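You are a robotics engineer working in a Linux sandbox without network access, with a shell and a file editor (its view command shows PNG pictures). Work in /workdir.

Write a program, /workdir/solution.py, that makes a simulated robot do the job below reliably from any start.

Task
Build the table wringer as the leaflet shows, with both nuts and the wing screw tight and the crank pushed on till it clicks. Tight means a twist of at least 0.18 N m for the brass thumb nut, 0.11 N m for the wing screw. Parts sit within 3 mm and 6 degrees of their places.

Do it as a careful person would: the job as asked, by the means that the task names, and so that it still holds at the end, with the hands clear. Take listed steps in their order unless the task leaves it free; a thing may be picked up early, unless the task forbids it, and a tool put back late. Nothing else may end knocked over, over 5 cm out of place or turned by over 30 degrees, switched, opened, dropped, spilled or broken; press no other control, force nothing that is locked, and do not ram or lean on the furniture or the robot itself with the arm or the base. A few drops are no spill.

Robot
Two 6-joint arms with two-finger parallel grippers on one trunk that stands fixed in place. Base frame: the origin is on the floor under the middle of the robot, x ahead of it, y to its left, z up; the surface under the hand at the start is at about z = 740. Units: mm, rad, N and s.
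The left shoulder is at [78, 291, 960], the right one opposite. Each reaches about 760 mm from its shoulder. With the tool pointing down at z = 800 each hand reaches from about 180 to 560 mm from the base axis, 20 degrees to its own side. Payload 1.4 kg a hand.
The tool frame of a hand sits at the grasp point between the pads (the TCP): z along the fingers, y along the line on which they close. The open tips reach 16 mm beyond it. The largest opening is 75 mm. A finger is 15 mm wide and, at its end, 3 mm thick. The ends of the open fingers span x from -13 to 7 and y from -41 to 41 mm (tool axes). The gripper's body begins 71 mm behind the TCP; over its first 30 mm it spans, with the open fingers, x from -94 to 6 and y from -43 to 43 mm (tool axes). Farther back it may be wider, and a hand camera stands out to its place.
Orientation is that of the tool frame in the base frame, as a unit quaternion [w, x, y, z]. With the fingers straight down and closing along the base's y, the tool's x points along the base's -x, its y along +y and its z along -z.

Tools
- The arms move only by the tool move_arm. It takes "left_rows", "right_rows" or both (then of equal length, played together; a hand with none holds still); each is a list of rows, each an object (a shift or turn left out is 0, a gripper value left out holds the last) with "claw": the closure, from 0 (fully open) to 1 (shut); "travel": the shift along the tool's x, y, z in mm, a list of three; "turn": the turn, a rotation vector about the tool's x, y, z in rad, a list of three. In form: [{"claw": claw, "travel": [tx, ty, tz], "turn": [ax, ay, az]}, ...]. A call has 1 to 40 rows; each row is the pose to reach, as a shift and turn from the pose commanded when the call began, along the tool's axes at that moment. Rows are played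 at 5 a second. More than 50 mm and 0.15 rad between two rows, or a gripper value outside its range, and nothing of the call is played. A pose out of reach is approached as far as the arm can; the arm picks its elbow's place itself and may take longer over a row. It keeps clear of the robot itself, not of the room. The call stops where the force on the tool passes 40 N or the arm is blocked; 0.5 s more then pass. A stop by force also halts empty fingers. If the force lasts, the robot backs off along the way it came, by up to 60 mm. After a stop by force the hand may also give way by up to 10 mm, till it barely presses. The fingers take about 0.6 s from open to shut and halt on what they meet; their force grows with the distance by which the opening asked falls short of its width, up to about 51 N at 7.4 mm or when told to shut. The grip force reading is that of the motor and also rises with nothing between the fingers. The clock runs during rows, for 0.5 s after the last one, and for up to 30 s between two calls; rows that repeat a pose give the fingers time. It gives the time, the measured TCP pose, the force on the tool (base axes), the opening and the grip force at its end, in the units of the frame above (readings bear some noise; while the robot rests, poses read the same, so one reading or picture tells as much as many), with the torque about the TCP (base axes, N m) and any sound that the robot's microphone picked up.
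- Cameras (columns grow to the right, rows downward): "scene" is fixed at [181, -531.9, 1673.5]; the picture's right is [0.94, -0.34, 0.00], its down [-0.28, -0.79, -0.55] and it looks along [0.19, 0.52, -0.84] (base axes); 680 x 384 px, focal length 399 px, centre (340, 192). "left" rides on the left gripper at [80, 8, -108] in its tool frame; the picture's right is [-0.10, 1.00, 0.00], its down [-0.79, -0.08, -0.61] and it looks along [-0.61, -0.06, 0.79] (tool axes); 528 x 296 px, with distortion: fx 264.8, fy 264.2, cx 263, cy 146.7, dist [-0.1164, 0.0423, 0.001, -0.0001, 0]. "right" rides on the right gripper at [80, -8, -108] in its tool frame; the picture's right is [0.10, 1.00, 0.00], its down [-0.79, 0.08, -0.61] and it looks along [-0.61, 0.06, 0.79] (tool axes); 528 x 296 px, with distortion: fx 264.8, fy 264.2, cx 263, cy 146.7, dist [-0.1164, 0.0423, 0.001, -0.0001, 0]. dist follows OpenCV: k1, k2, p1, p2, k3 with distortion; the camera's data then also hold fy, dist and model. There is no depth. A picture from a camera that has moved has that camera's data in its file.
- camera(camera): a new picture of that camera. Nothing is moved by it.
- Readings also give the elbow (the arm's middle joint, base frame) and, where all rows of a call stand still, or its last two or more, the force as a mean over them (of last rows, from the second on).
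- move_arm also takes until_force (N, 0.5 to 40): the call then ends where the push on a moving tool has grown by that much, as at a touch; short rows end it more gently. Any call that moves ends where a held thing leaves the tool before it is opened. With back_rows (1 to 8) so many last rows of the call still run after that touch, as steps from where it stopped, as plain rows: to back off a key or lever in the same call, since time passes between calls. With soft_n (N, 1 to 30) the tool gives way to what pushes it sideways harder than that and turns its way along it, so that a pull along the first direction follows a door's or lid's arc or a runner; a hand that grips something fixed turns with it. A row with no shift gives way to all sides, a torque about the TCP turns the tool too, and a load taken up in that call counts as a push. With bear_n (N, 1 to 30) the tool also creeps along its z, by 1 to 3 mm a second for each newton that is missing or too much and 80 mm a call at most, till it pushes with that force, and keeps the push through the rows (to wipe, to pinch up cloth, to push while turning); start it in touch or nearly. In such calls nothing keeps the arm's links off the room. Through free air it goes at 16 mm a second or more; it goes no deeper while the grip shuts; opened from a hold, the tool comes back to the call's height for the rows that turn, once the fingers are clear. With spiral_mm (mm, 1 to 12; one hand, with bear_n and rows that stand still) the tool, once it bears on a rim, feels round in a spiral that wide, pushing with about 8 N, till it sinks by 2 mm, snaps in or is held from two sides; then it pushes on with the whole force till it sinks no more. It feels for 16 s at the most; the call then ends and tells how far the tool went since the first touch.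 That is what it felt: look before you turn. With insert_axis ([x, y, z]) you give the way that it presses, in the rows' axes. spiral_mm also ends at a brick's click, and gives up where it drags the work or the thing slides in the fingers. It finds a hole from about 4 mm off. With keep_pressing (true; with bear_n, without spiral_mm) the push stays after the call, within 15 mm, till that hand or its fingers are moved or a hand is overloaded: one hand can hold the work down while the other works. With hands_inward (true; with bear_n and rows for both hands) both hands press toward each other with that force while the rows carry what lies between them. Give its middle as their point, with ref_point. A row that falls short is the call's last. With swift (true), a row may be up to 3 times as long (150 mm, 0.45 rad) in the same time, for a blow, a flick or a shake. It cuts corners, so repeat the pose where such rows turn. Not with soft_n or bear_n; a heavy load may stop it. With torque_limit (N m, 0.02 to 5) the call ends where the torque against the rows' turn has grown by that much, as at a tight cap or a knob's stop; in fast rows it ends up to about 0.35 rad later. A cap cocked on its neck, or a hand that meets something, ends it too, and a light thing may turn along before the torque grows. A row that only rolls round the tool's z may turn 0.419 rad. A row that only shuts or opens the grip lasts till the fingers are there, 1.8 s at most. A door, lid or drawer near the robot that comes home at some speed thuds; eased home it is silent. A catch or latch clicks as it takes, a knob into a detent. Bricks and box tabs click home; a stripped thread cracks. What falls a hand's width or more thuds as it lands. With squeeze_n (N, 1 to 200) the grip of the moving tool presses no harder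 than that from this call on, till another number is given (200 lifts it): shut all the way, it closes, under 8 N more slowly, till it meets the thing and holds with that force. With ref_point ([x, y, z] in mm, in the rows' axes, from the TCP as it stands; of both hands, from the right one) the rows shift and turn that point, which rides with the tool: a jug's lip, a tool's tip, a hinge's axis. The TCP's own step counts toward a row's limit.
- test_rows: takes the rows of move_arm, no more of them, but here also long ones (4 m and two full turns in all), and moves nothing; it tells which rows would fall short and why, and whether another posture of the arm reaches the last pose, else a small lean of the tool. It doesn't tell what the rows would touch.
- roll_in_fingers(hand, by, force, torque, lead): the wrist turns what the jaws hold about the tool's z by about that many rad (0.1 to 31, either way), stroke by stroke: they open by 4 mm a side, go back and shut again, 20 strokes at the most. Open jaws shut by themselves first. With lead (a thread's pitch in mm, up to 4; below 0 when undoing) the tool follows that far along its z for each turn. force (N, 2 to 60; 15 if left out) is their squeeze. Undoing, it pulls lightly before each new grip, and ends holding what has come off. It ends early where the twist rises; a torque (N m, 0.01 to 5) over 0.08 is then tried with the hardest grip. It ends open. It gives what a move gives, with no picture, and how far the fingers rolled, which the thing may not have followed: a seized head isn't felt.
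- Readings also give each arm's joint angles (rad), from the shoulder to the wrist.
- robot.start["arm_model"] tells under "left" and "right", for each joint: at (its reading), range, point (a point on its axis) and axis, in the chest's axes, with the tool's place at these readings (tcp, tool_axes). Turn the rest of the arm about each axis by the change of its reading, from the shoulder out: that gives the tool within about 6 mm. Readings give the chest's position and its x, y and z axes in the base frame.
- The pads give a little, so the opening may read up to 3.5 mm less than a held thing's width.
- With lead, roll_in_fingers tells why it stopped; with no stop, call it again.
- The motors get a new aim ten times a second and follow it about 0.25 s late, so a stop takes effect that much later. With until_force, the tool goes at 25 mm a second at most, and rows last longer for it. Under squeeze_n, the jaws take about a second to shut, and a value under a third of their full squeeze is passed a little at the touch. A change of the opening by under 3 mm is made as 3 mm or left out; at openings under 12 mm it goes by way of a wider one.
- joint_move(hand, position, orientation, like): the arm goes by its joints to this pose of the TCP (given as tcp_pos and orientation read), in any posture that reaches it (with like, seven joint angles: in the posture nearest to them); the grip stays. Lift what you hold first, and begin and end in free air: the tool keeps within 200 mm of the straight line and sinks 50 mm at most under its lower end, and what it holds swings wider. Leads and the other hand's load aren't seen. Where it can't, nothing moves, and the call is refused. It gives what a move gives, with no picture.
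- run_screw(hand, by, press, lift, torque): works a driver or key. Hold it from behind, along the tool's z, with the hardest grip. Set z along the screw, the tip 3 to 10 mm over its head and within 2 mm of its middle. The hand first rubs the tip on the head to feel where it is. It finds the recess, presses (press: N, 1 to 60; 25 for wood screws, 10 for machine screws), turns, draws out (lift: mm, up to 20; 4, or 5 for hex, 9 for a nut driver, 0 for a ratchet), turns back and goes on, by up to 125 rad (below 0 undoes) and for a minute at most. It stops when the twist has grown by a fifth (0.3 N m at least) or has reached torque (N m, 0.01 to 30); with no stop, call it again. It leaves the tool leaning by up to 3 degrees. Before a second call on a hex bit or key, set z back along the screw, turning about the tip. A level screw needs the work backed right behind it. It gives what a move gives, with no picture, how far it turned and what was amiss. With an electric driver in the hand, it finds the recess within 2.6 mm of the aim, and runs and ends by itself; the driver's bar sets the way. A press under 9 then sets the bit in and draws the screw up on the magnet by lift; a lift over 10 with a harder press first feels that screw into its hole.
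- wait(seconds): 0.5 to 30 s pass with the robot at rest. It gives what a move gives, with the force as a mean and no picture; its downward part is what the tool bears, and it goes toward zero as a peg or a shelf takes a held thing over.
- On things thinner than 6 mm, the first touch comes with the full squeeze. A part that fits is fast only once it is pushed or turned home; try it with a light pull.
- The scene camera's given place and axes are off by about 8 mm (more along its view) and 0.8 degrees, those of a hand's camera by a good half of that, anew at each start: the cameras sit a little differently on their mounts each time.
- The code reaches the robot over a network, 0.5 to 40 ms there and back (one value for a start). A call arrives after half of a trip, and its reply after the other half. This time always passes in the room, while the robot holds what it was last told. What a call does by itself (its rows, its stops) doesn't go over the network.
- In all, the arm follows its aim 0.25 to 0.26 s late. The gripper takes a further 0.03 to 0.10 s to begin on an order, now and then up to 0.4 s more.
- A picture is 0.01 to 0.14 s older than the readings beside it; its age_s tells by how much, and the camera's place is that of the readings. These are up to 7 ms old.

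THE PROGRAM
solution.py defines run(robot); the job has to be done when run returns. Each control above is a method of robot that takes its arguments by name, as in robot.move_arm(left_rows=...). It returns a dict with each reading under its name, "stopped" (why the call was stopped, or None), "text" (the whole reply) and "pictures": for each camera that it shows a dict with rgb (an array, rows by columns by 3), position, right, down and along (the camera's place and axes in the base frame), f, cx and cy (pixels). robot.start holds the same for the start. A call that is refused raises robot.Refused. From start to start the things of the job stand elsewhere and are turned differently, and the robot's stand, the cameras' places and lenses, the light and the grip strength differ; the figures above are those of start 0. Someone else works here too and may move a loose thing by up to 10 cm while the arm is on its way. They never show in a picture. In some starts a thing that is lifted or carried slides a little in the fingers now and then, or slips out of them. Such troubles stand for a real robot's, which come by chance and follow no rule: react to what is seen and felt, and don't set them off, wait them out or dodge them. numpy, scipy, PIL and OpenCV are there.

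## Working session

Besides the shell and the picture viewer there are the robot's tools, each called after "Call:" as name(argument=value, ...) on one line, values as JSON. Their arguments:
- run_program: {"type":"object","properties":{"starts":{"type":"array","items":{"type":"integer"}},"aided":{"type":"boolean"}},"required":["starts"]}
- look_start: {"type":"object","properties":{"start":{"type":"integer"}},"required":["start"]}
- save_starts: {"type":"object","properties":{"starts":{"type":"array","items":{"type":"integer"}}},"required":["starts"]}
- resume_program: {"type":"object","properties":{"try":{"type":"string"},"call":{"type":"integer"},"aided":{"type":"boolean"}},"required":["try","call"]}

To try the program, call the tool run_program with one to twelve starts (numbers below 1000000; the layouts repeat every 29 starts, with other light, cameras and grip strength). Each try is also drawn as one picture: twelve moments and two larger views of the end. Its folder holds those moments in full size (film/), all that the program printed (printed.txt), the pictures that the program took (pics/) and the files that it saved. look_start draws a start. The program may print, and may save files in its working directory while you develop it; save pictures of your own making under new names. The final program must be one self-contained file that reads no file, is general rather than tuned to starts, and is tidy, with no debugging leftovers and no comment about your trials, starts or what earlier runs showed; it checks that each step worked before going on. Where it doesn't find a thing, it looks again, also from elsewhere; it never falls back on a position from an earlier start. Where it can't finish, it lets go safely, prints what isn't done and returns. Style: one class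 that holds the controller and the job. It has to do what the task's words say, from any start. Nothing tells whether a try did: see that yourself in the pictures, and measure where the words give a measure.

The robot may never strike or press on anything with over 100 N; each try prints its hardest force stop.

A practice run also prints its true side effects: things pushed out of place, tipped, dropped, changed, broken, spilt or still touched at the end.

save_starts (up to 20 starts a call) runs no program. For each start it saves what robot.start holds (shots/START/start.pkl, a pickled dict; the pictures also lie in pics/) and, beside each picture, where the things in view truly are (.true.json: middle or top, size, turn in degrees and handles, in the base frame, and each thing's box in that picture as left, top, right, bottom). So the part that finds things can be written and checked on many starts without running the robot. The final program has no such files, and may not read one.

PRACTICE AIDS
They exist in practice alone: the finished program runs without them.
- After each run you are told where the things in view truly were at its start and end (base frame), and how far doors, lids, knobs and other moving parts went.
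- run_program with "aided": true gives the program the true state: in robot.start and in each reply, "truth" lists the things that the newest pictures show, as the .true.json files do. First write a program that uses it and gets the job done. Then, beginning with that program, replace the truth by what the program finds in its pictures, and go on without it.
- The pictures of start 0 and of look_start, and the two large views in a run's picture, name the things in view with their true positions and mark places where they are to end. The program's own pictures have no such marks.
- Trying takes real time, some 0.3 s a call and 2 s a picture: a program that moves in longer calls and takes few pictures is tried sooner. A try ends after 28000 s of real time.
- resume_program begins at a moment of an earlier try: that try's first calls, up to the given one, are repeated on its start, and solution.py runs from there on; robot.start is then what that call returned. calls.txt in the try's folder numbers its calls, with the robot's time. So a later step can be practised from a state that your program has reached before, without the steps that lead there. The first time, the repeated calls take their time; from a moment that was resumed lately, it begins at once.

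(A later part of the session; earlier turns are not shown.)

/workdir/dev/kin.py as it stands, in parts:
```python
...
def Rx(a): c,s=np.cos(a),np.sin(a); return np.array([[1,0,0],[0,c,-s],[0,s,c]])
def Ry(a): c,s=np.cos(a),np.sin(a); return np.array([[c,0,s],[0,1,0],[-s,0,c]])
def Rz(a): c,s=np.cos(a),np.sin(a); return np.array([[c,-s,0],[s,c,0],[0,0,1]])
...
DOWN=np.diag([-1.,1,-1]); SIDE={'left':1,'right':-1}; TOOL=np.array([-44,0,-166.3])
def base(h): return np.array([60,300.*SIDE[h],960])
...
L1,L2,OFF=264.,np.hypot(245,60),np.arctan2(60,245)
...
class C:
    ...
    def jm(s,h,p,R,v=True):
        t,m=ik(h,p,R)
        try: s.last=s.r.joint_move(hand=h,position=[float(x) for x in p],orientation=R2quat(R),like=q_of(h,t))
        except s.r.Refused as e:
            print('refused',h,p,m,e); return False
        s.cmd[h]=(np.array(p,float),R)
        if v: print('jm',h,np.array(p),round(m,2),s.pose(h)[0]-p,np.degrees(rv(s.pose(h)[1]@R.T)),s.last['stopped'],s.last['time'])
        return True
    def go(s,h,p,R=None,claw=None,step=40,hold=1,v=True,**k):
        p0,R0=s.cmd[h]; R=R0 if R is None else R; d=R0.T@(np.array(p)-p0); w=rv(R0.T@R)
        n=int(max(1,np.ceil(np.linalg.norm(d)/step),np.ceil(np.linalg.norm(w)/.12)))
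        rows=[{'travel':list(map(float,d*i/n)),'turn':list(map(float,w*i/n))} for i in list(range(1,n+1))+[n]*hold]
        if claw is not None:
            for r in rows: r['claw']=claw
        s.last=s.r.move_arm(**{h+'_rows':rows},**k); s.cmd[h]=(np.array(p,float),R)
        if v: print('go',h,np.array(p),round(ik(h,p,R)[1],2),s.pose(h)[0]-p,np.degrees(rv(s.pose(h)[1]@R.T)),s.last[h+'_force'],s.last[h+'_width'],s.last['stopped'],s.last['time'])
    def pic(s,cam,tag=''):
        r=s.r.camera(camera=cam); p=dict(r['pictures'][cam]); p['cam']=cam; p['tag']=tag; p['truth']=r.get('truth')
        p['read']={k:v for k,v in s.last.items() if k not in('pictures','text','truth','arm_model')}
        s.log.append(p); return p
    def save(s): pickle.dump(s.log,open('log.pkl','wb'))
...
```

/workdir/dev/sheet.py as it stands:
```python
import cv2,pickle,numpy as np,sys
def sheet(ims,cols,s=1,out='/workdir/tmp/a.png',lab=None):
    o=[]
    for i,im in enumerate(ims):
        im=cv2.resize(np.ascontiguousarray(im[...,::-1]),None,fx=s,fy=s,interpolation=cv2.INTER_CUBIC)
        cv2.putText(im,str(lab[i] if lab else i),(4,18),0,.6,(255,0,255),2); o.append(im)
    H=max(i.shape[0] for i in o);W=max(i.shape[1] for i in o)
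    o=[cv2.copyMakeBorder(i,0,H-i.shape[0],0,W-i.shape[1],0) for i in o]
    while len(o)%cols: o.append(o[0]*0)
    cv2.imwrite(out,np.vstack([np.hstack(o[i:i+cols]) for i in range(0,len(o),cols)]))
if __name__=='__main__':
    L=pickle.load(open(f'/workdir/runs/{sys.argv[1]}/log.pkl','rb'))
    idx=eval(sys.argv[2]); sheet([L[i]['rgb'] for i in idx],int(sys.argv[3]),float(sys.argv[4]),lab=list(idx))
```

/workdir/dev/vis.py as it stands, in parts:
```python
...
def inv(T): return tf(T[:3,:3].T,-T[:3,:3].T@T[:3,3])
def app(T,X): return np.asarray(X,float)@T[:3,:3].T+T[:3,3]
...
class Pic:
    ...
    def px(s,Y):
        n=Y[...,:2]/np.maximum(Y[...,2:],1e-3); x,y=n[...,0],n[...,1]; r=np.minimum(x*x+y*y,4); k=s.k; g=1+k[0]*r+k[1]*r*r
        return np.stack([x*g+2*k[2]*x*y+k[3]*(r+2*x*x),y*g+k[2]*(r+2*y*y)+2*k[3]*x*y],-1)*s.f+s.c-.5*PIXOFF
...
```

View /workdir/tmp/b.png

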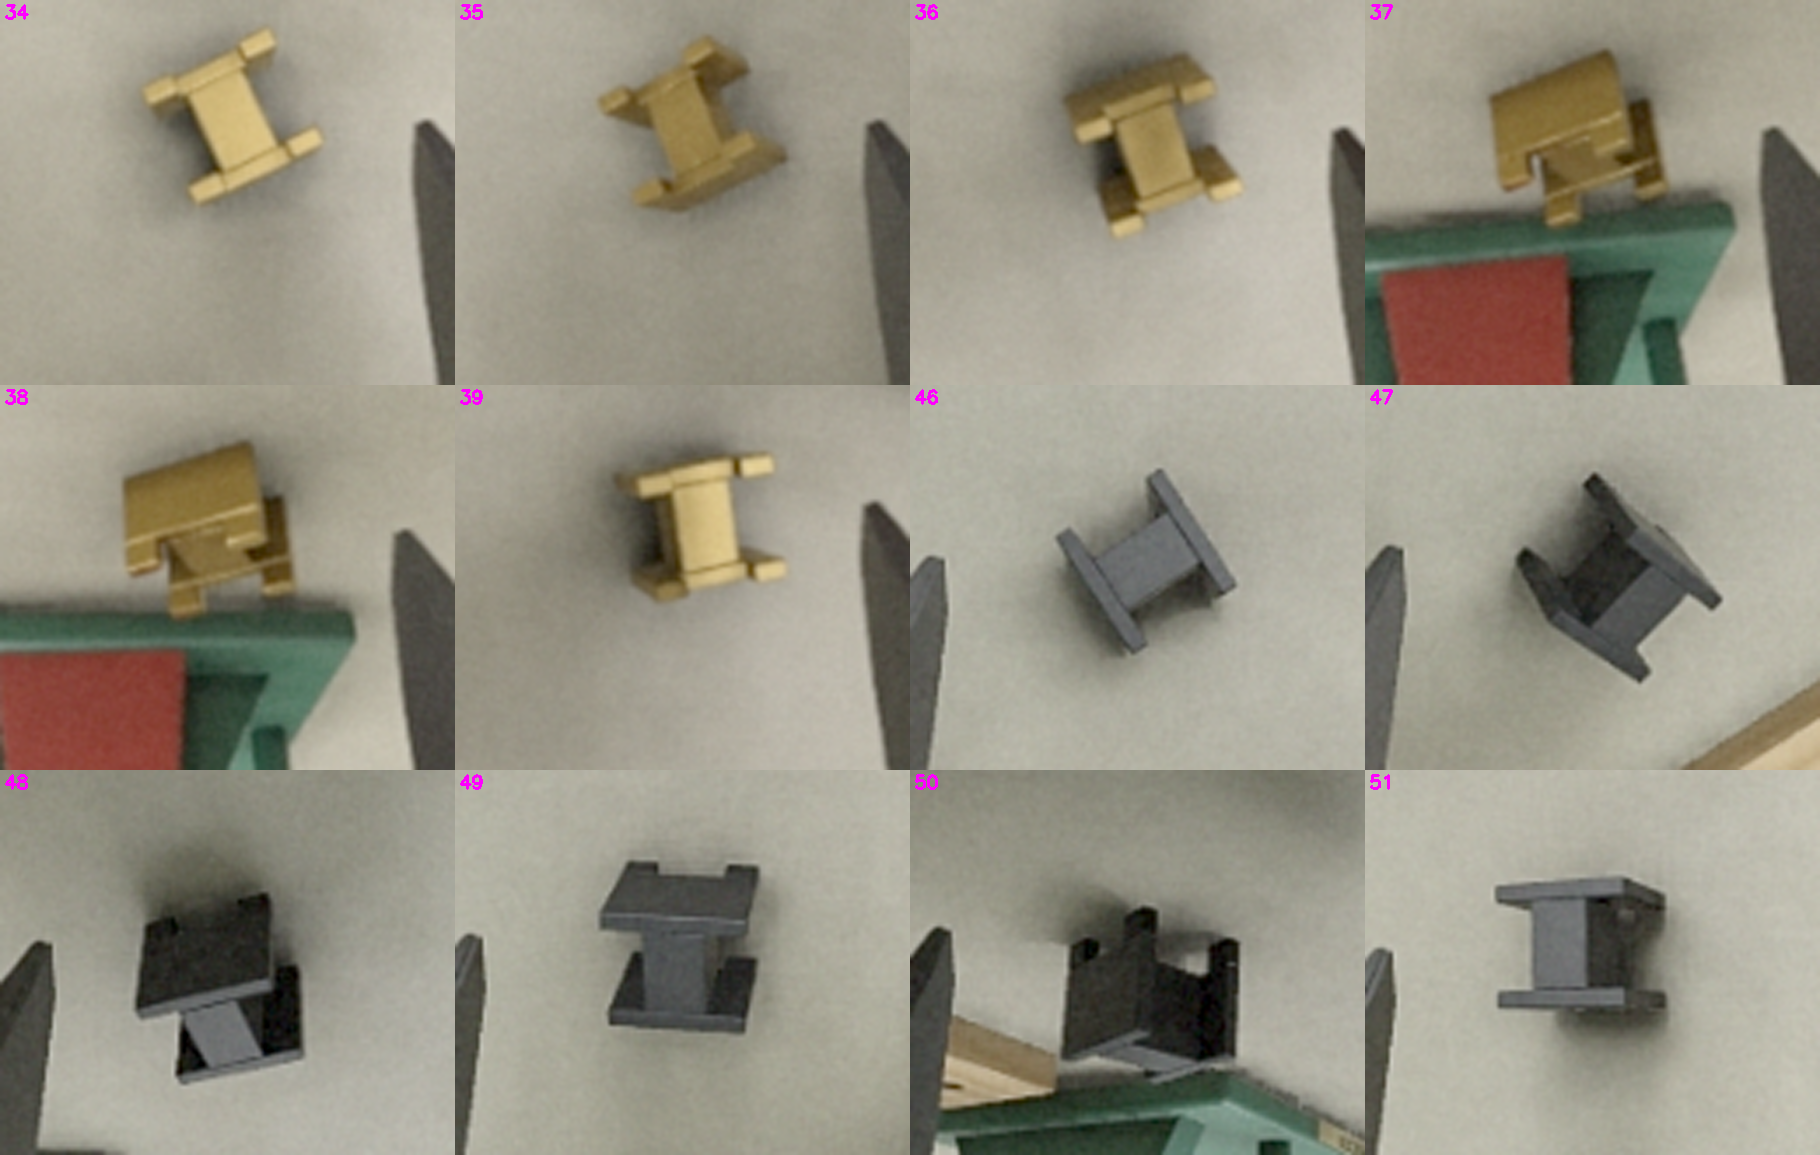

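View /workdir/tmp/c.png

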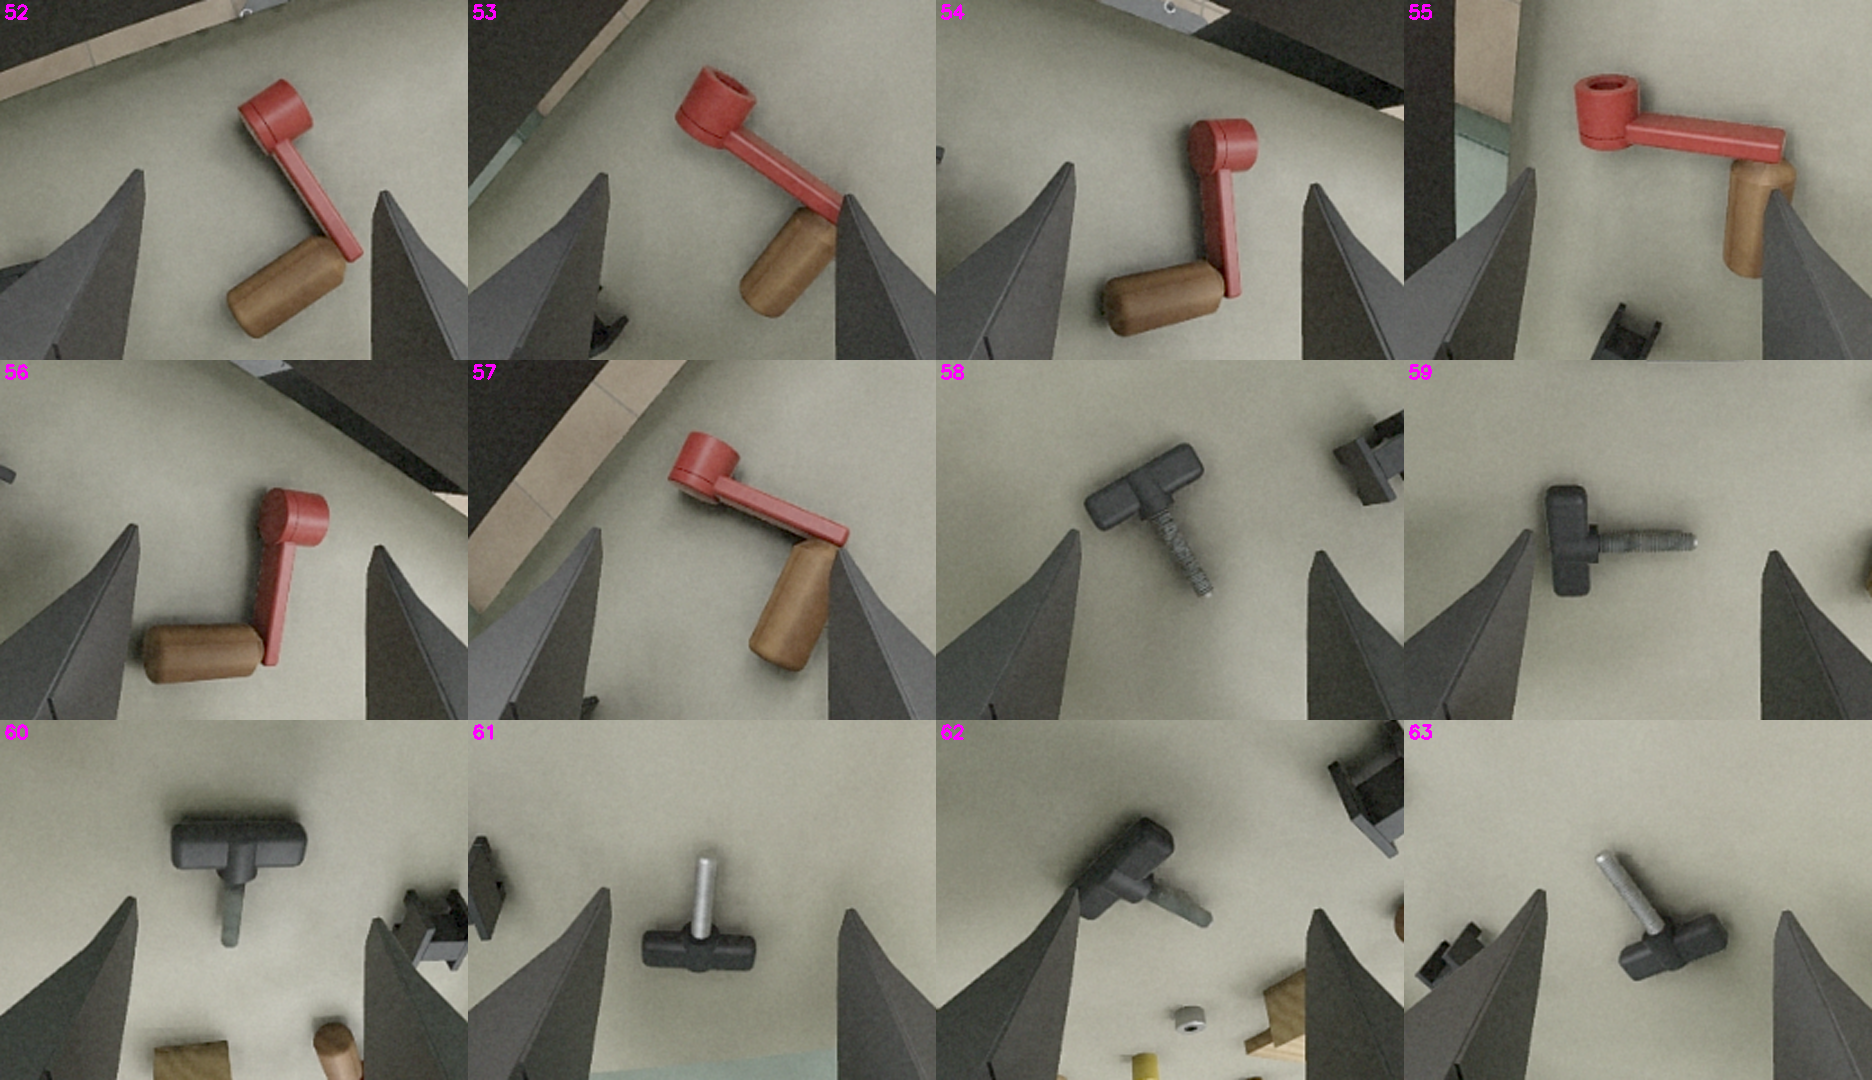

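View /workdir/tmp/a.png

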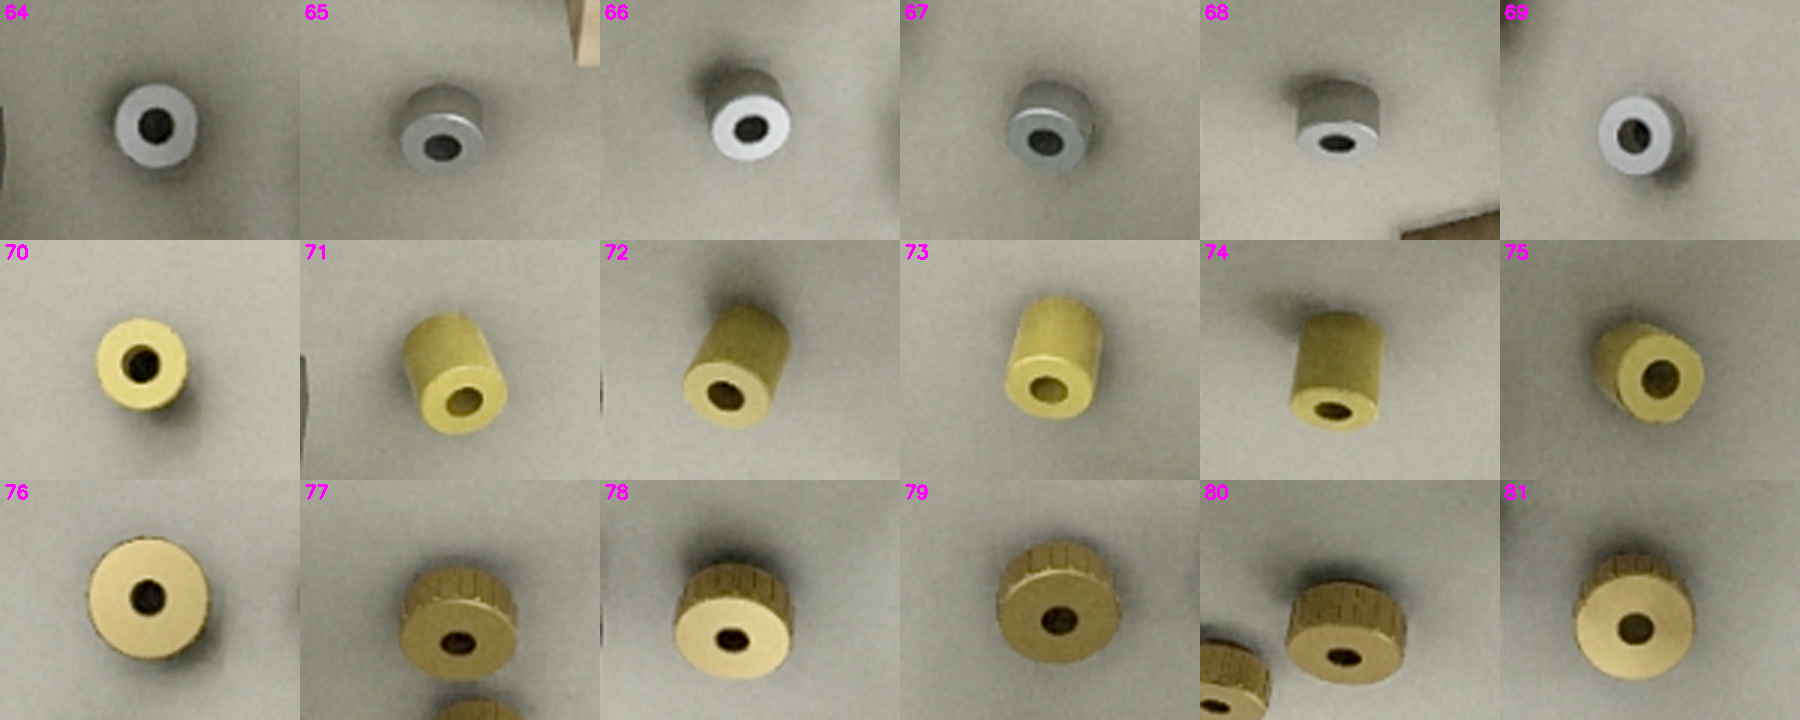

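```bash
cd /workdir && python3 dev/sheet.py 007_start21 "[1,2,5,6,9,10,12,15,16,19,23,25,27,29,30]" 3 1.15 && cp tmp/a.png tmp/b.png && python3 dev/sheet.py 008_start21 "[7,8,9,10,11,12]" 3 1.15
```

```text
(no output)
```

View /workdir/tmp/b.png

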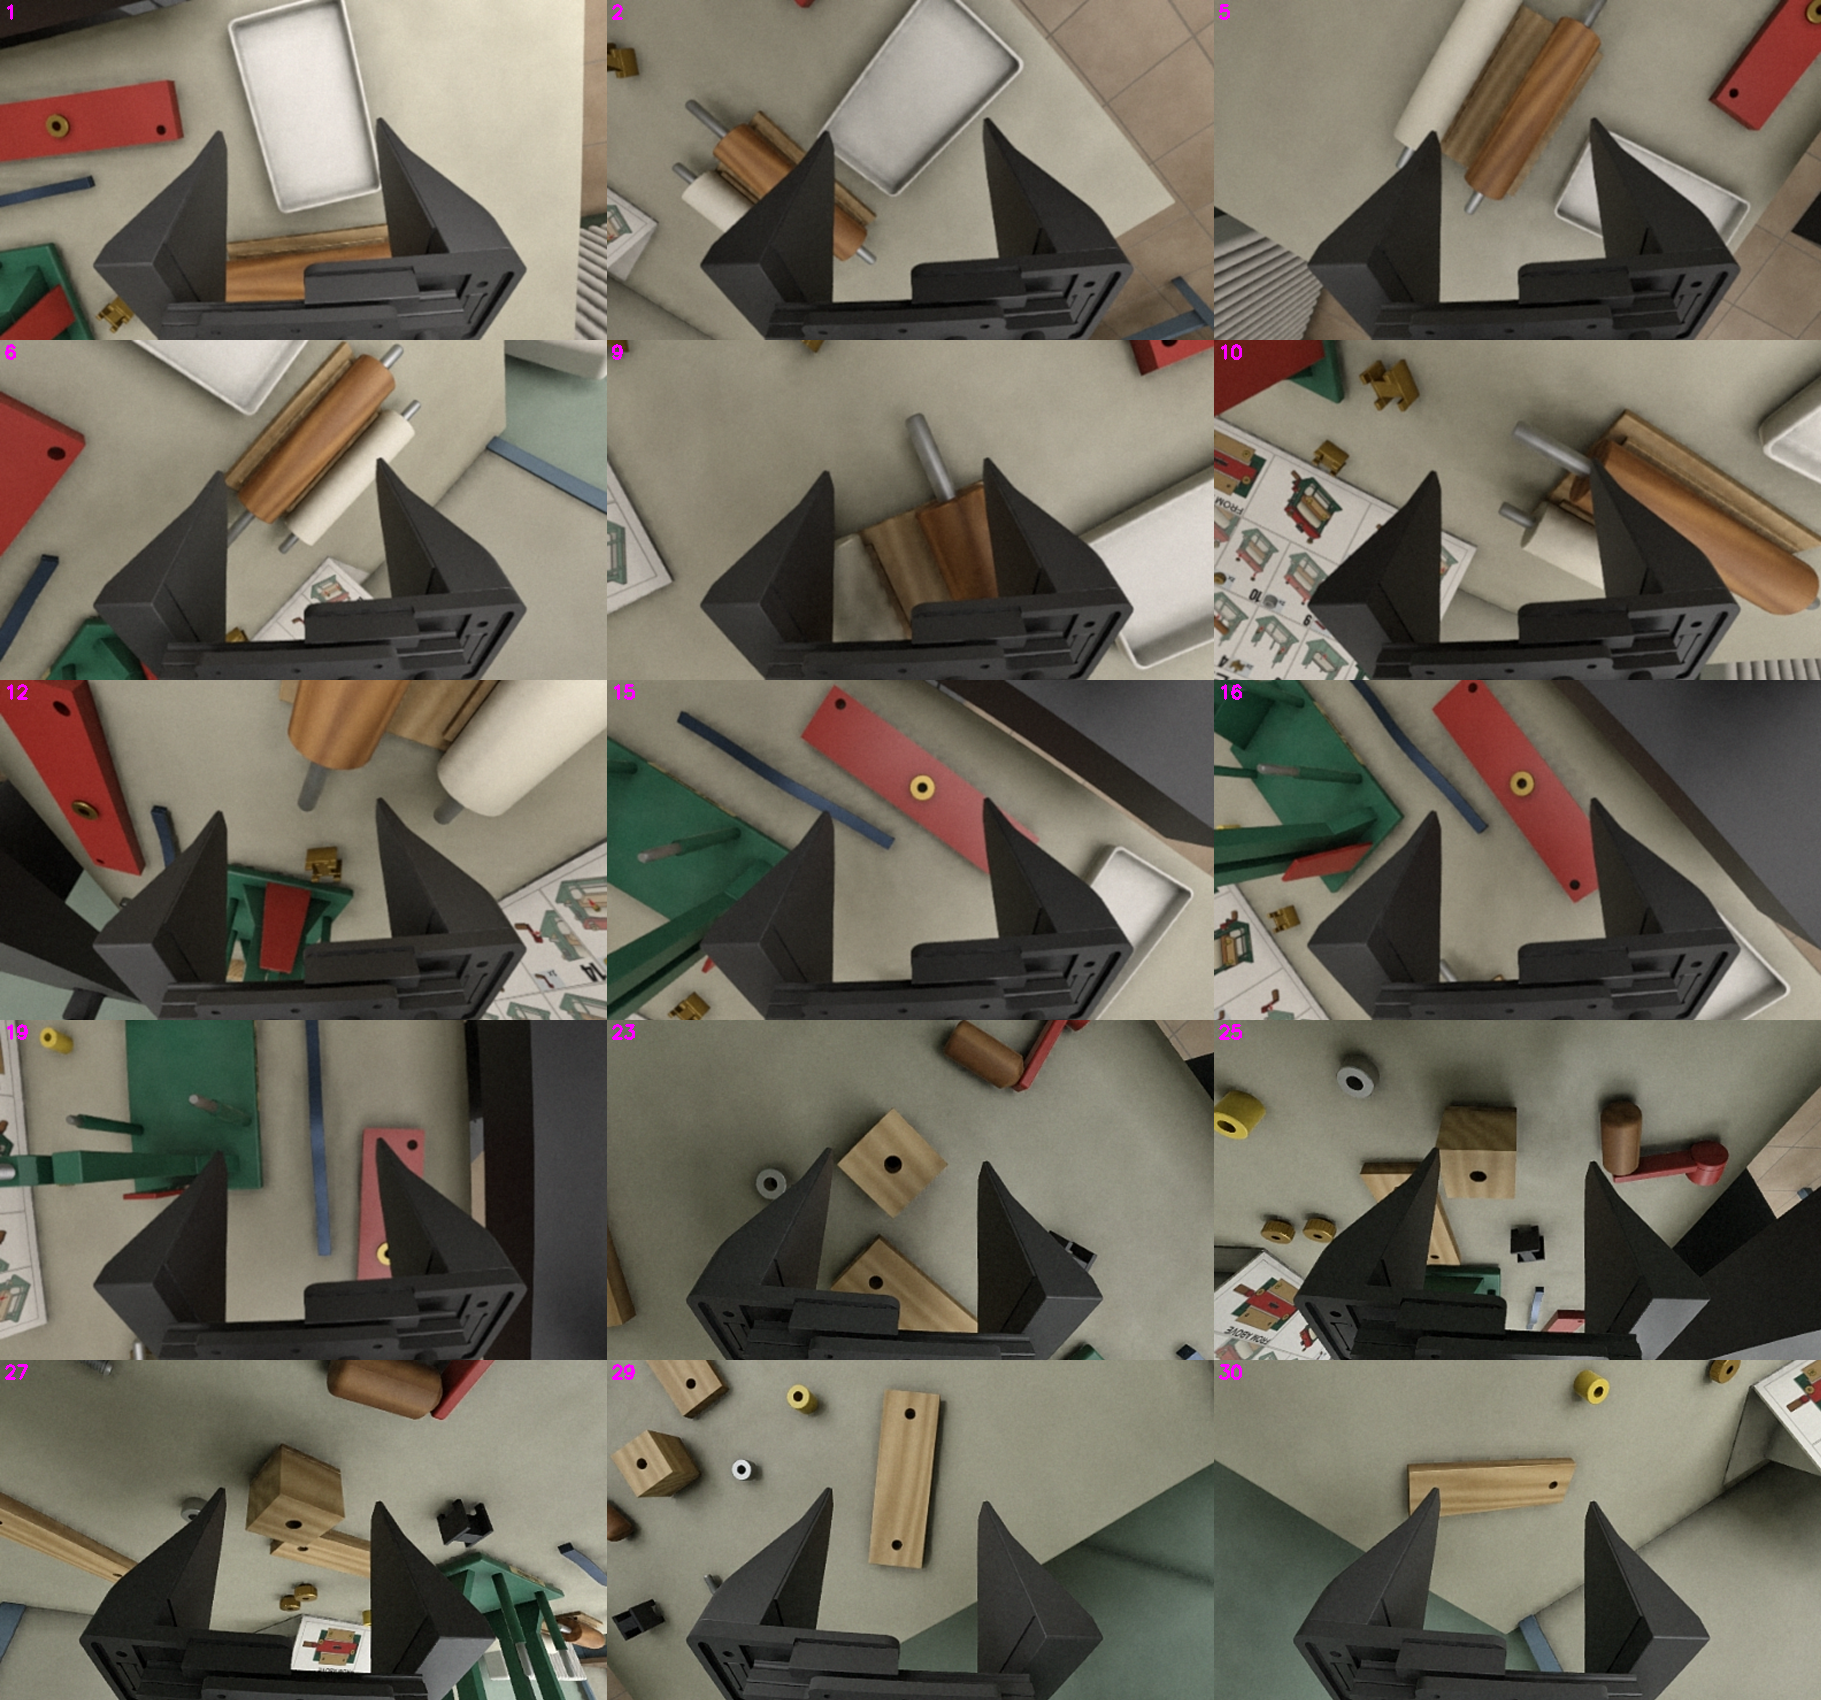

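View /workdir/tmp/a.png

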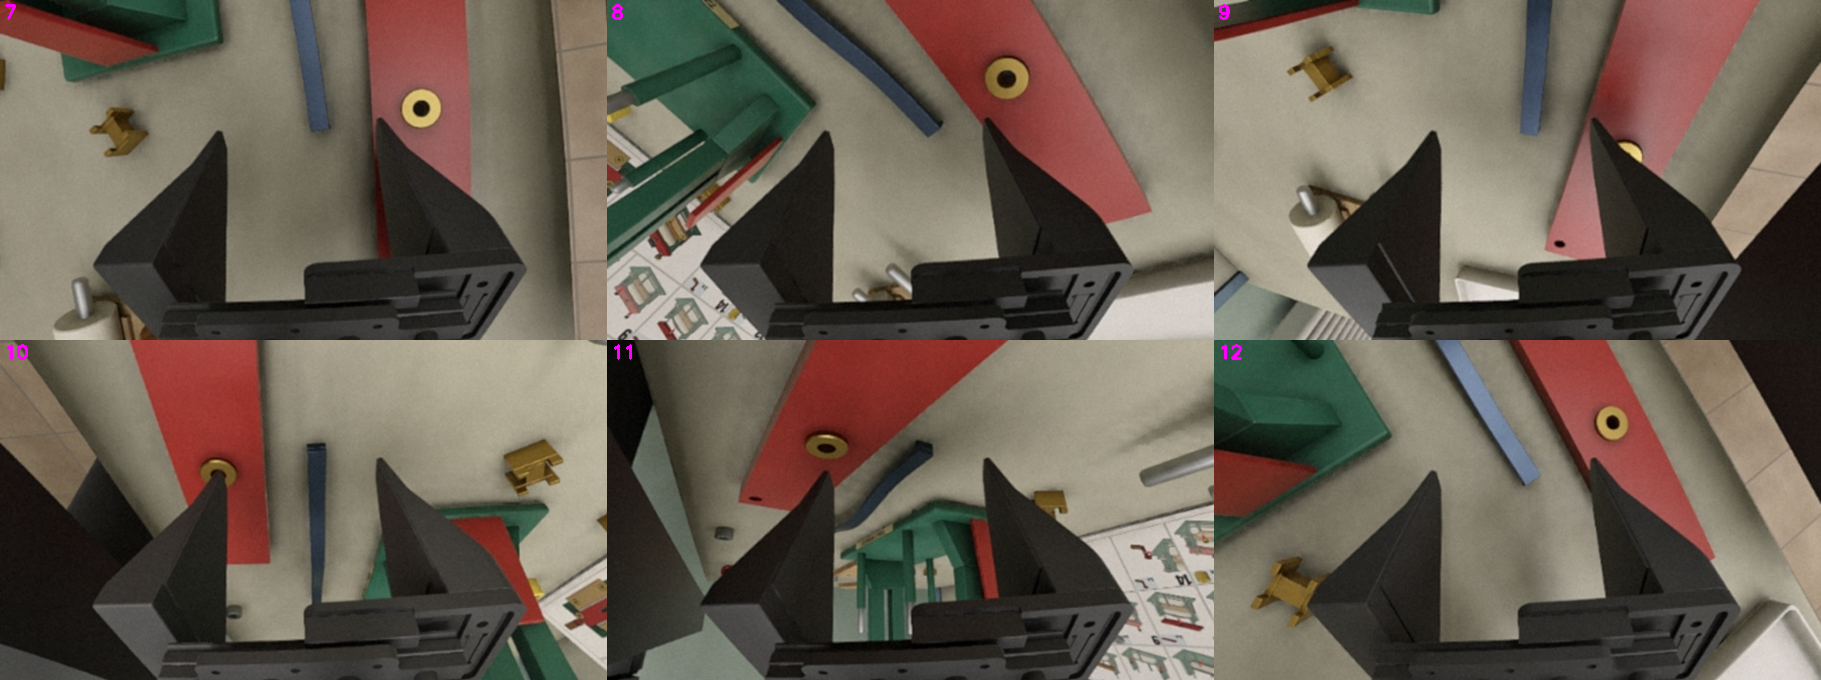

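```bash
cd /workdir && cat > solution.py <<'E'
import sys; sys.path.insert(0,'/workdir/dev')
from kin import *
def run(robot):
    c=C(robot); h='left'
    c.jm('right',[300,-330,990],DOWN,v=False)
    c.jm(h,[402,157,990],Rz(0)@DOWN); c.go(h,[402,157,990],hold=2); c.pic(h)
    c.go(h,[402,157,900],hold=2,until_force=15); c.pic(h)
    c.go(h,[402,157,900],claw=1,hold=5); c.pic(h)
    r=robot.wait(seconds=1); print(r['left_force'])
    for z in (905,910,920,935):
        c.go(h,[402,157,z],hold=3)
    c.pic(h); c.pic('scene')
    c.go(h,[402,157,902],hold=3)
    for y in (137,117,77):
        c.go(h,[402,y,902],hold=3,step=10)
    c.pic(h);c.pic('scene')
    c.go(h,[402,77,902],claw=0,hold=5)
    c.go(h,[380,100,980],hold=3)
    c.save()
E
cat lay.py | head -50
```

```text
import json,pickle,numpy as np,cv2,collections
D=collections.defaultdict(list)
for s in range(29):
    T={}
    for c in ['scene','left','right']:
        for t in json.load(open(f'shots/{s}/pics/000_{c}.true.json'))['things']:
            T[(t['name'],tuple(t['centre']))]=t
    st=pickle.load(open(f'shots/{s}/start.pkl','rb'))
    f=[t for t in T.values() if t['name']=='wringer frame'][0]
    print(s,len(T),f['centre'],f['yaw'],f['size'],f['foot_top_z'],st['pictures']['scene']['position'],st['left_tcp_pos'],st['right_tcp_pos'],st['chest position'])
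    for t in T.values(): D[t['name']].append(t['centre']+[t['yaw'],t['tilt']]+t['size'])
np.set_printoptions(suppress=True,linewidth=200)
for k,v in D.items():
    v=np.array(v); print(k,len(v),v.min(0),v.max(0))
ims=[cv2.imread(f'shots/{s}/pics/000_scene.png') for s in range(2,14)]
print([i.shape for i in ims])
cv2.imwrite('tmp/a.png',np.vstack([np.hstack(ims[i:i+3]) for i in range(0,12,3)]))
```

Call:
run_program(starts=[21])

```text
start 21: the program ran to its end; ended at 27 s after 23 calls; force stops 0; side effects: none; picture: runs/012_start21/film.png
truly, at the start (base frame, mm): wringer frame middle [419.0, 57.0, 849.0], turned -91.0 degrees; drip pan middle [268.0, 479.0, 750.0], turned -177.0 degrees; bronze bearing middle [446.0, 225.0, 751.0], turned -62.0 degrees; pressure block middle [318.0, -142.0, 753.0], turned -71.0 degrees; bronze bearing middle [587.0, 146.0, 751.0], turned -21.0 degrees; pressure block middle [235.0, -387.0, 753.0], turned -5.0 degrees; wooden roller middle [421.0, 444.0, 770.0], turned -3.0 degrees; top roller middle [503.0, 449.0, 770.0], turned 177.0 degrees; leaf spring middle [294.0, 130.0, 750.0], turned -90.0 degrees; top beam middle [234.0, 245.0, 750.0], turned -95.0 degrees; steel collar middle [421.0, -321.0, 746.0], turned -27.0 degrees; feed board middle [420.0, -165.0, 746.0], turned -88.0 degrees; cloth guide middle [506.0, -299.0, 751.0], turned -73.0 degrees; steel collar middle [188.0, -5.0, 746.0], turned 85.0 degrees; feed board middle [547.0, -410.0, 746.0], turned -127.0 degrees; cloth guide middle [575.0, 2.0, 751.0], turned -126.0 degrees
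truly, at the end (base frame, mm): wringer frame middle [415.0, 66.0, 849.0], turned -88.0 degrees; drip pan middle [268.0, 479.0, 750.0], turned -177.0 degrees; bronze bearing middle [446.0, 225.0, 751.0], turned -62.0 degrees; pressure block middle [318.0, -142.0, 753.0], turned -71.0 degrees; bronze bearing middle [587.0, 146.0, 751.0], turned -21.0 degrees; pressure block middle [235.0, -387.0, 753.0], turned -5.0 degrees; wooden roller middle [421.0, 444.0, 770.0], turned -3.0 degrees; top roller middle [503.0, 449.0, 770.0], turned 177.0 degrees; leaf spring middle [294.0, 130.0, 750.0], turned -90.0 degrees; top beam middle [234.0, 245.0, 750.0], turned -95.0 degrees; steel collar middle [421.0, -321.0, 746.0], turned -27.0 degrees; feed board middle [420.0, -165.0, 746.0], turned -88.0 degrees; cloth guide middle [506.0, -299.0, 751.0], turned -73.0 degrees; feed board middle [547.0, -410.0, 746.0], turned -127.0 degrees; cloth guide middle [575.0, 2.0, 751.0], turned -126.0 degrees; brass thumb nut middle [525.0, -154.0, 748.0], turned 163.0 degrees
jm left [402 157 990] 0.01 [ 1.5 -1.7  0.5] [-0.34 -0.46  1.03] None 2.3
go left [402 157 990] 0.01 [ 1.  -0.9  1. ] [-0.34 -0.23  0.57] [-9.2, 2.9, -4.9] 75.1 None 3.4
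go left [402 157 900] 0.37 [-0.9 -1.5 -0.2] [-0.11  0.23  0.46] [3.4, -0.1, 2.1] 75.1 None 7.9
go left [402 157 900] 0.37 [ 0.3  0.2 -0.4] [ 0.11 -0.11 -2.86] [-9.2, -0.4, 0.1] 16.3 None 10.1
[-7.3, -1.3, 0.0]
go left [402 157 905] 0.35 [ 0.1  0.2 -4.5] [ 0.23  0.   -3.09] [-6.4, -0.6, -7.8] 16.3 None 12.9
go left [402 157 910] 0.33 [-0.1  0.4 -8.5] [ 0.34  0.23 -3.09] [-15.3, 1.3, -19.0] 16.0 None 14.2
go left [402 157 920] 0.3 [  2.2   1.2 -13.7] [ 0.92  0.   -3.09] [-15.9, 1.0, -29.7] 16.3 None 15.5
go left [402 157 935] 0.24 [  3.3   2.5 -16.2] [ 1.6  -0.11 -2.86] [-11.9, 0.1, -31.6] 16.7 None 16.8
go left [402 157 902] 0.36 [-3.1  8.2  0.4] [ 1.6   0.92 -2.52] [8.9, -1.1, 5.5] 16.0 None 18.2
go left [402 137 902] 0.35 [-3.5 24.8  0.5] [ 4.81  0.92 -2.87] [-8.8, 17.8, -3.1] 16.7 None 19.7
go left [402 117 902] 0.33 [-4.2 38.1  6.2] [ 8.26  0.92 -3.33] [-3.0, 25.1, 4.4] 17.7 None 21.2
go left [402  77 902] 0.27 [-9.4 64.5 15.9] [14.94  1.72 -2.53] [0.9, 31.1, 15.1] 20.1 None 23.1
go left [402  77 902] 0.27 [-8.8 49.1  4.8] [12.17  1.72 -2.07] [-9.3, 24.3, -3.4] 75.1 None 25.1
go left [380 100 980] 0.04 [ 2.   0.4 -4.1] [ 0.46  0.11 -0.46] [1.9, 0.0, -2.0] 74.8 None 26.8
```

```bash
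cd /workdir
cat > dev/lays.py <<'E'
import json,pickle,numpy as np
def things(s):
    T={}
    for c in ['scene','left','right']:
        for t in json.load(open(f'/workdir/shots/{s}/pics/000_{c}.true.json'))['things']: T[(t['name'],tuple(t['centre']))]=t
    return list(T.values())
E
python3 - <<'E'
import sys; sys.path.insert(0,'dev')
from lays import *
for s in range(29):
    T=things(s); f=[t for t in T if t['name']=='wringer frame'][0]; a=np.radians(f['yaw']); u=np.array([np.cos(a),np.sin(a)]); c=np.array(f['centre'][:2])+5*u
    d=lambda p:(int(np.hypot(p[0]-60,p[1]-300)),int(np.hypot(p[0]-60,p[1]+300)))
    far=sorted([(min(d(t['centre'])),t['name'].split()[-1]) for t in T if t is not f])[::-1][:4]
    print(s,c.round(),f['yaw'],'mid',d(c),'-x',d(c-100*u),'+x',d(c+100*u),'crank',d(c+140*u),far,len(T))
E
```

```text
0 [528.  96.] 67.0 mid (510, 612) -x (521, 525) +x (519, 703) crank (528, 740) [(548, 'board'), (530, 'roller'), (485, 'collar'), (452, 'roller')] 16
1 [415. -24.] -81.0 mid (480, 449) -x (407, 505) +x (562, 410) crank (596, 401) [(611, 'board'), (490, 'guide'), (460, 'roller'), (430, 'collar')] 16
2 [512. 168.] 163.0 mid (470, 651) -x (570, 702) +x (370, 612) crank (330, 600) [(600, 'roller'), (595, 'guide'), (559, 'board'), (542, 'board')] 16
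3 [521.  75.] 171.0 mid (513, 594) -x (609, 665) +x (418, 532) crank (381, 511) [(654, 'guide'), (568, 'roller'), (519, 'guide'), (495, 'board')] 16
4 [570.  11.] -105.0 mid (585, 597) -x (569, 673) +x (618, 529) crank (635, 505) [(678, 'bearing'), (666, 'board'), (554, 'roller'), (503, 'block')] 16
5 [497. 174.] 92.0 mid (454, 644) -x (494, 577) +x (434, 719) crank (432, 750) [(665, 'guide'), (590, 'collar'), (582, 'guide'), (569, 'block')] 16
6 [402.  99.] 91.0 mid (396, 525) -x (456, 455) +x (354, 603) crank (344, 636) [(603, 'board'), (447, 'roller'), (443, 'guide'), (438, 'board')] 16
7 [467.  60.] -68.0 mid (472, 543) -x (397, 584) +x (554, 518) crank (589, 513) [(587, 'guide'), (579, 'guide'), (461, 'roller'), (437, 'board')] 16
8 [569. 268.] 98.0 mid (510, 762) -x (539, 702) +x (499, 830) crank (501, 859) [(591, 'board'), (567, 'roller'), (515, 'board'), (503, 'roller')] 16
9 [511. 275.] 175.0 mid (451, 731) -x (551, 790) +x (351, 681) crank (311, 665) [(632, 'collar'), (597, 'bearing'), (593, 'roller'), (521, 'block')] 16
10 [435. 133.] -89.0 mid (410, 572) -x (379, 650) +x (461, 502) crank (486, 477) [(595, 'bearing'), (532, 'board'), (493, 'guide'), (474, 'roller')] 16
11 [575.  30.] 84.0 mid (581, 611) -x (624, 554) +x (551, 678) crank (545, 707) [(669, 'board'), (588, 'guide'), (539, 'roller'), (466, 'roller')] 16
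12 [572. -91.] -97.0 mid (644, 553) -x (600, 608) +x (700, 512) crank (725, 500) [(674, 'collar'), (663, 'board'), (639, 'guide'), (618, 'guide')] 16
13 [618. 163.] 76.0 mid (574, 725) -x (583, 647) +x (583, 807) crank (592, 842) [(580, 'roller'), (572, 'board'), (500, 'roller'), (479, 'nut')] 16
14 [464.  62.] -90.0 mid (468, 542) -x (426, 613) +x (526, 481) crank (553, 460) [(649, 'guide'), (602, 'block'), (590, 'bearing'), (546, 'guide')] 16
15 [521. 181.] -22.0 mid (475, 666) -x (376, 635) +x (575, 709) crank (614, 729) [(641, 'board'), (582, 'roller'), (539, 'block'), (522, 'collar')] 16
16 [537. 180.] 103.0 mid (491, 676) -x (544, 628) +x (454, 734) crank (445, 760) [(554, 'roller'), (553, 'guide'), (523, 'collar'), (503, 'guide')] 16
17 [563. 232.] 156.0 mid (507, 732) -x (604, 771) +x (412, 705) crank (375, 698) [(668, 'board'), (632, 'roller'), (553, 'roller'), (553, 'guide')] 16
18 [469.  96.] 146.0 mid (457, 569) -x (556, 597) +x (358, 557) crank (318, 557) [(567, 'board'), (501, 'roller'), (487, 'guide'), (473, 'block')] 16
19 [504. 109.] 111.0 mid (483, 603) -x (558, 574) +x (419, 647) crank (398, 667) [(504, 'board'), (503, 'bearing'), (479, 'roller'), (414, 'guide')] 16
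20 [542. -77.] 85.0 mid (612, 531) -x (672, 489) +x (564, 587) crank (548, 613) [(629, 'board'), (561, 'bearing'), (513, 'roller'), (491, 'collar')] 16
21 [419.  52.] -91.0 mid (436, 502) -x (389, 578) +x (498, 437) crank (526, 414) [(595, 'guide'), (549, 'bearing'), (499, 'board'), (467, 'roller')] 16
22 [520.  47.] -91.0 mid (524, 576) -x (486, 642) +x (578, 520) crank (603, 502) [(638, 'bearing'), (630, 'block'), (629, 'collar'), (597, 'roller')] 16
23 [490. 279.] -77.0 mid (430, 721) -x (414, 789) +x (467, 660) crank (487, 639) [(659, 'block'), (605, 'bearing'), (601, 'bearing'), (593, 'board')] 16
24 [565.  86.] 84.0 mid (548, 635) -x (585, 571) +x (527, 707) crank (524, 738) [(605, 'guide'), (516, 'roller'), (499, 'board'), (435, 'roller')] 16
25 [465.   7.] 87.0 mid (500, 508) -x (560, 450) +x (453, 577) crank (440, 608) [(604, 'guide'), (584, 'block'), (528, 'board'), (491, 'bearing')] 16
26 [475. 150.] -90.0 mid (441, 612) -x (418, 689) +x (484, 542) crank (506, 518) [(561, 'roller'), (556, 'block'), (541, 'board'), (490, 'roller')] 16
27 [475.   6.] -94.0 mid (508, 515) -x (464, 585) +x (566, 456) crank (593, 437) [(645, 'block'), (564, 'collar'), (467, 'roller'), (418, 'block')] 16
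28 [532.  79.] -95.0 mid (520, 605) -x (495, 678) +x (563, 540) crank (583, 518) [(734, 'block'), (677, 'bearing'), (564, 'roller'), (530, 'board')] 16
```

```bash
cd /workdir && cat > dev/feas.py <<'E'
from kin import *
from lays import things
def ikv(h,p,R):
    M=R@DOWN; W=p-M@TOOL-base(h); psi=np.arctan2(W[...,1],W[...,0]); c,s=np.cos(psi),np.sin(psi)
    N0=c[...,None]*M[...,0,:]+s[...,None]*M[...,1,:]; N1=-s[...,None]*M[...,0,:]+c[...,None]*M[...,1,:]; N2=M[...,2,:]
    f6=-np.arcsin(np.clip(N1[...,2],-1,1)); sg=np.arctan2(N0[...,2],N2[...,2]); f7=np.arctan2(N1[...,0],N1[...,1])
    x=np.hypot(W[...,0],W[...,1])-20+74*np.sin(sg); z=W[...,2]+74*np.cos(sg); d=np.hypot(x,z)
    e=np.arccos(np.clip((d*d-L1*L1-L2*L2)/(2*L1*L2),-1,1)); q2=np.arctan2(x,z)-np.arctan2(L2*np.sin(e),L1+L2*np.cos(e)); q4=e+OFF; q5=sg+np.pi-q2-q4
    return np.min([1.536-abs(q5),1.536-abs(f6),2.059-abs(f7),q2+1.536,2.059-q2,3.054-q4,(L1+L2-d)/200],0)
def need(h,P,yaws,thr=.08,b=(0,)):
    for a in sorted(np.arange(-40,51,5),key=abs):
        R=np.array([Rz(y)@Rx(np.radians(bb))@Ry(-np.radians(a))@DOWN for y in yaws for bb in b])
        if ikv(h,np.array(P),R).max()>thr: return int(a)
    return None
if __name__=='__main__':
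  for s in range(29):
    T=things(s); f=[t for t in T if t['name']=='wringer frame'][0]; a=np.radians(f['yaw']); F=Rz(a); c=np.r_[f['centre'][:2],740]+5*F[:,0]
    Y=[a,a+np.pi]; X=[a+np.pi/2,a-np.pi/2]; A=np.arange(24)*np.pi/12; o=''
    for n,p,y in(('beam',(0,0,237),Y),('spr',(0,0,200),Y),('brdF',(0,-57,135),Y),('brdB',(0,57,115),Y),('b-',(-100,0,195),X),('b+',(100,0,195),X),('n-',(-100,16,235),A),('n+',(100,-16,235),A),('wing',(0,0,255),A)):
        r=[need(h,c+F@p,y) for h in SIDE]; o+=f" {n} "+'/'.join('--' if x is None else str(x) for x in r).ljust(7)
    print(str(s).rjust(2),o)
E
cd dev && python3 feas.py
```

```text
 0  beam --/50   spr --/50   brdF --/50   brdB 0/35    b- 25/-20  b+ 25/--   n- -25/30  n+ -30/--  wing 30/50  
 1  beam 25/-5   spr 15/-5   brdF 0/0     brdB 20/0    b- 0/25    b+ -35/0   n- 0/-20   n+ 35/0    wing -20/-15
 2  beam 20/--   spr 15/--   brdF 10/--   brdB 5/--    b- --/--   b+ 0/45    n- 40/--   n+ 0/50    wing -15/-- 
 3  beam 30/--   spr 25/--   brdF 15/--   brdB 20/30   b- --/--   b+ 0/30    n- 50/--   n+ 0/35    wing -30/45 
 4  beam --/--   spr --/50   brdF -35/30  brdB --/--   b- 35/--   b+ 50/30   n- 40/--   n+ 45/-30  wing 45/45  
 5  beam -15/--  spr 0/--    brdF -5/--   brdB 0/45    b- 20/45   b+ 5/--    n- -15/40  n+ -5/--   wing -10/-- 
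 6  beam 5/35    spr 0/30    brdF 0/35    brdB 0/10    b- 10/10   b+ 0/--    n- -5/-5   n+ 0/50    wing -5/30  
 7  beam 20/--   spr 15/--   brdF 0/0     brdB 15/--   b- 0/40    b+ -30/25  n- 0/45    n+ 35/-15  wing -15/35 
 8  beam --/--   spr --/--   brdF --/--   brdB 0/--    b- 30/--   b+ 20/--   n- -25/--  n+ 30/--   wing -30/-- 
 9  beam 15/--   spr 10/--   brdF 5/--    brdB 0/--    b- --/--   b+ 0/--    n- 35/--   n+ 0/--    wing -15/-- 
10  beam 0/50    spr 0/45    brdF 0/25    brdB 0/50    b- 0/--    b+ 10/25   n- 0/--    n+ -10/-15 wing -5/40  
11  beam --/--   spr --/--   brdF --/--   brdB -10/35  b- 50/35   b+ 30/--   n- 50/35   n+ 40/--   wing 45/50  
12  beam --/--   spr --/-35  brdF --/15   brdB --/--   b- 45/50   b+ --/25   n- 50/50   n+ --/-20  wing --/40  
13  beam --/--   spr --/--   brdF --/--   brdB --/--   b- 40/--   b+ 40/--   n- 40/--   n+ 45/--   wing 40/--  
14  beam -10/45  spr -10/40  brdF 0/15    brdB 0/45    b- 5/--    b+ 30/15   n- -5/50   n+ -25/-10 wing -15/35 
15  beam 20/--   spr 15/--   brdF 5/--    brdB 10/--   b- 0/50    b+ --/--   n- 0/--    n+ 40/--   wing -15/-- 
16  beam -20/--  spr -10/--  brdF -25/--  brdB 0/--    b- 35/50   b+ 10/--   n- 30/50   n+ -10/--  wing -20/-- 
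17  beam 25/--   spr 25/--   brdF 20/--   brdB 10/--   b- --/--   b+ 0/--    n- 45/--   n+ 0/--    wing 30/--  
18  beam 15/--   spr 10/--   brdF 5/--    brdB 0/-5    b- --/45   b+ 0/30    n- 35/40   n+ 0/40    wing -15/40 
19  beam 25/--   spr 20/--   brdF 25/--   brdB 0/-25   b- 45/35   b+ 0/--    n- -35/35  n+ -5/--   wing -25/50 
20  beam --/-30  spr --/-25  brdF --/--   brdB 40/5    b- --/20   b+ 35/45   n- --/-10  n+ 40/45   wing 50/35  
21  beam 15/30   spr 5/25    brdF 0/5     brdB 5/30    b- 0/50    b+ 20/5    n- 0/45    n+ -15/0   wing -10/-25
22  beam -30/--  spr -20/50  brdF 5/25    brdB --/--   b- 15/--   b+ 45/25   n- -20/--  n+ 40/-20  wing -30/45 
23  beam -5/--   spr 0/--    brdF 0/--    brdB 0/--    b- 0/--    b+ 10/--   n- -5/--   n+ -5/--   wing -10/-- 
24  beam --/--   spr --/--   brdF --/--   brdB 0/45    b- 40/40   b+ 25/--   n- 40/35   n+ -35/--  wing 35/--  
25  beam -25/35  spr -25/30  brdF -20/35  brdB 0/0     b- 40/10   b+ 10/50   n- 35/-5   n+ -15/45  wing 25/30  
26  beam -10/--  spr 0/--    brdF 0/35    brdB 0/--    b- 5/--    b+ 15/35   n- -5/--   n+ -10/30  wing -10/50 
27  beam -20/35  spr -15/30  brdF 0/5     brdB -25/35  b- 10/50   b+ 40/10   n- -15/45  n+ 35/-5   wing -30/30 
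28  beam --/--   spr -30/--  brdF 0/35    brdB --/--   b- 20/--   b+ 35/35   n- -20/--  n+ 35/-25  wing 30/50  
```

```bash
cd /workdir && cat > dev/top.py <<'E'
from vis import *
from lays import things
from sheet import sheet
import sys
def top(s,k=2.6):
    st=pickle.load(open(f'/workdir/shots/{s}/start.pkl','rb')); pic=Pic(st['pictures']['scene'])
    xs=np.arange(900,50,-k); ys=np.arange(780,-680,-k); Y,X=np.meshgrid(ys,xs); P=np.stack([X,Y,0*X+745],-1)
    uv=pic.px(app(inv(pic.T),P)); im=cv2.remap(pic.rgb,uv[...,0].astype('f4'),uv[...,1].astype('f4'),cv2.INTER_CUBIC).copy()
    U=lambda p:(int((780-p[1])/k),int((900-p[0])/k))
    for t in things(s):
        a=np.radians(t['yaw']); w=t['size'][:2]
        if t['tilt']>45: w=[44,t['size'][2]]
        c=np.array([U(np.array(t['centre'])+Rz(a)@[i*w[0]/2,j*w[1]/2,0]) for i,j in((1,1),(1,-1),(-1,-1),(-1,1))]); cv2.polylines(im,[c],True,(0,0,255),1)
    for y in(300,-300): cv2.circle(im,U((60,y)),int(400/k),(255,0,0),1)
    return im
if __name__=='__main__':
    L=eval(sys.argv[1]); sheet([top(s) for s in L],3,1.1,lab=list(L))
E
cd dev && python3 top.py "[0,2,3,4,8,9,11,12,13,17,20,28]"
```

```text
(no output)
```

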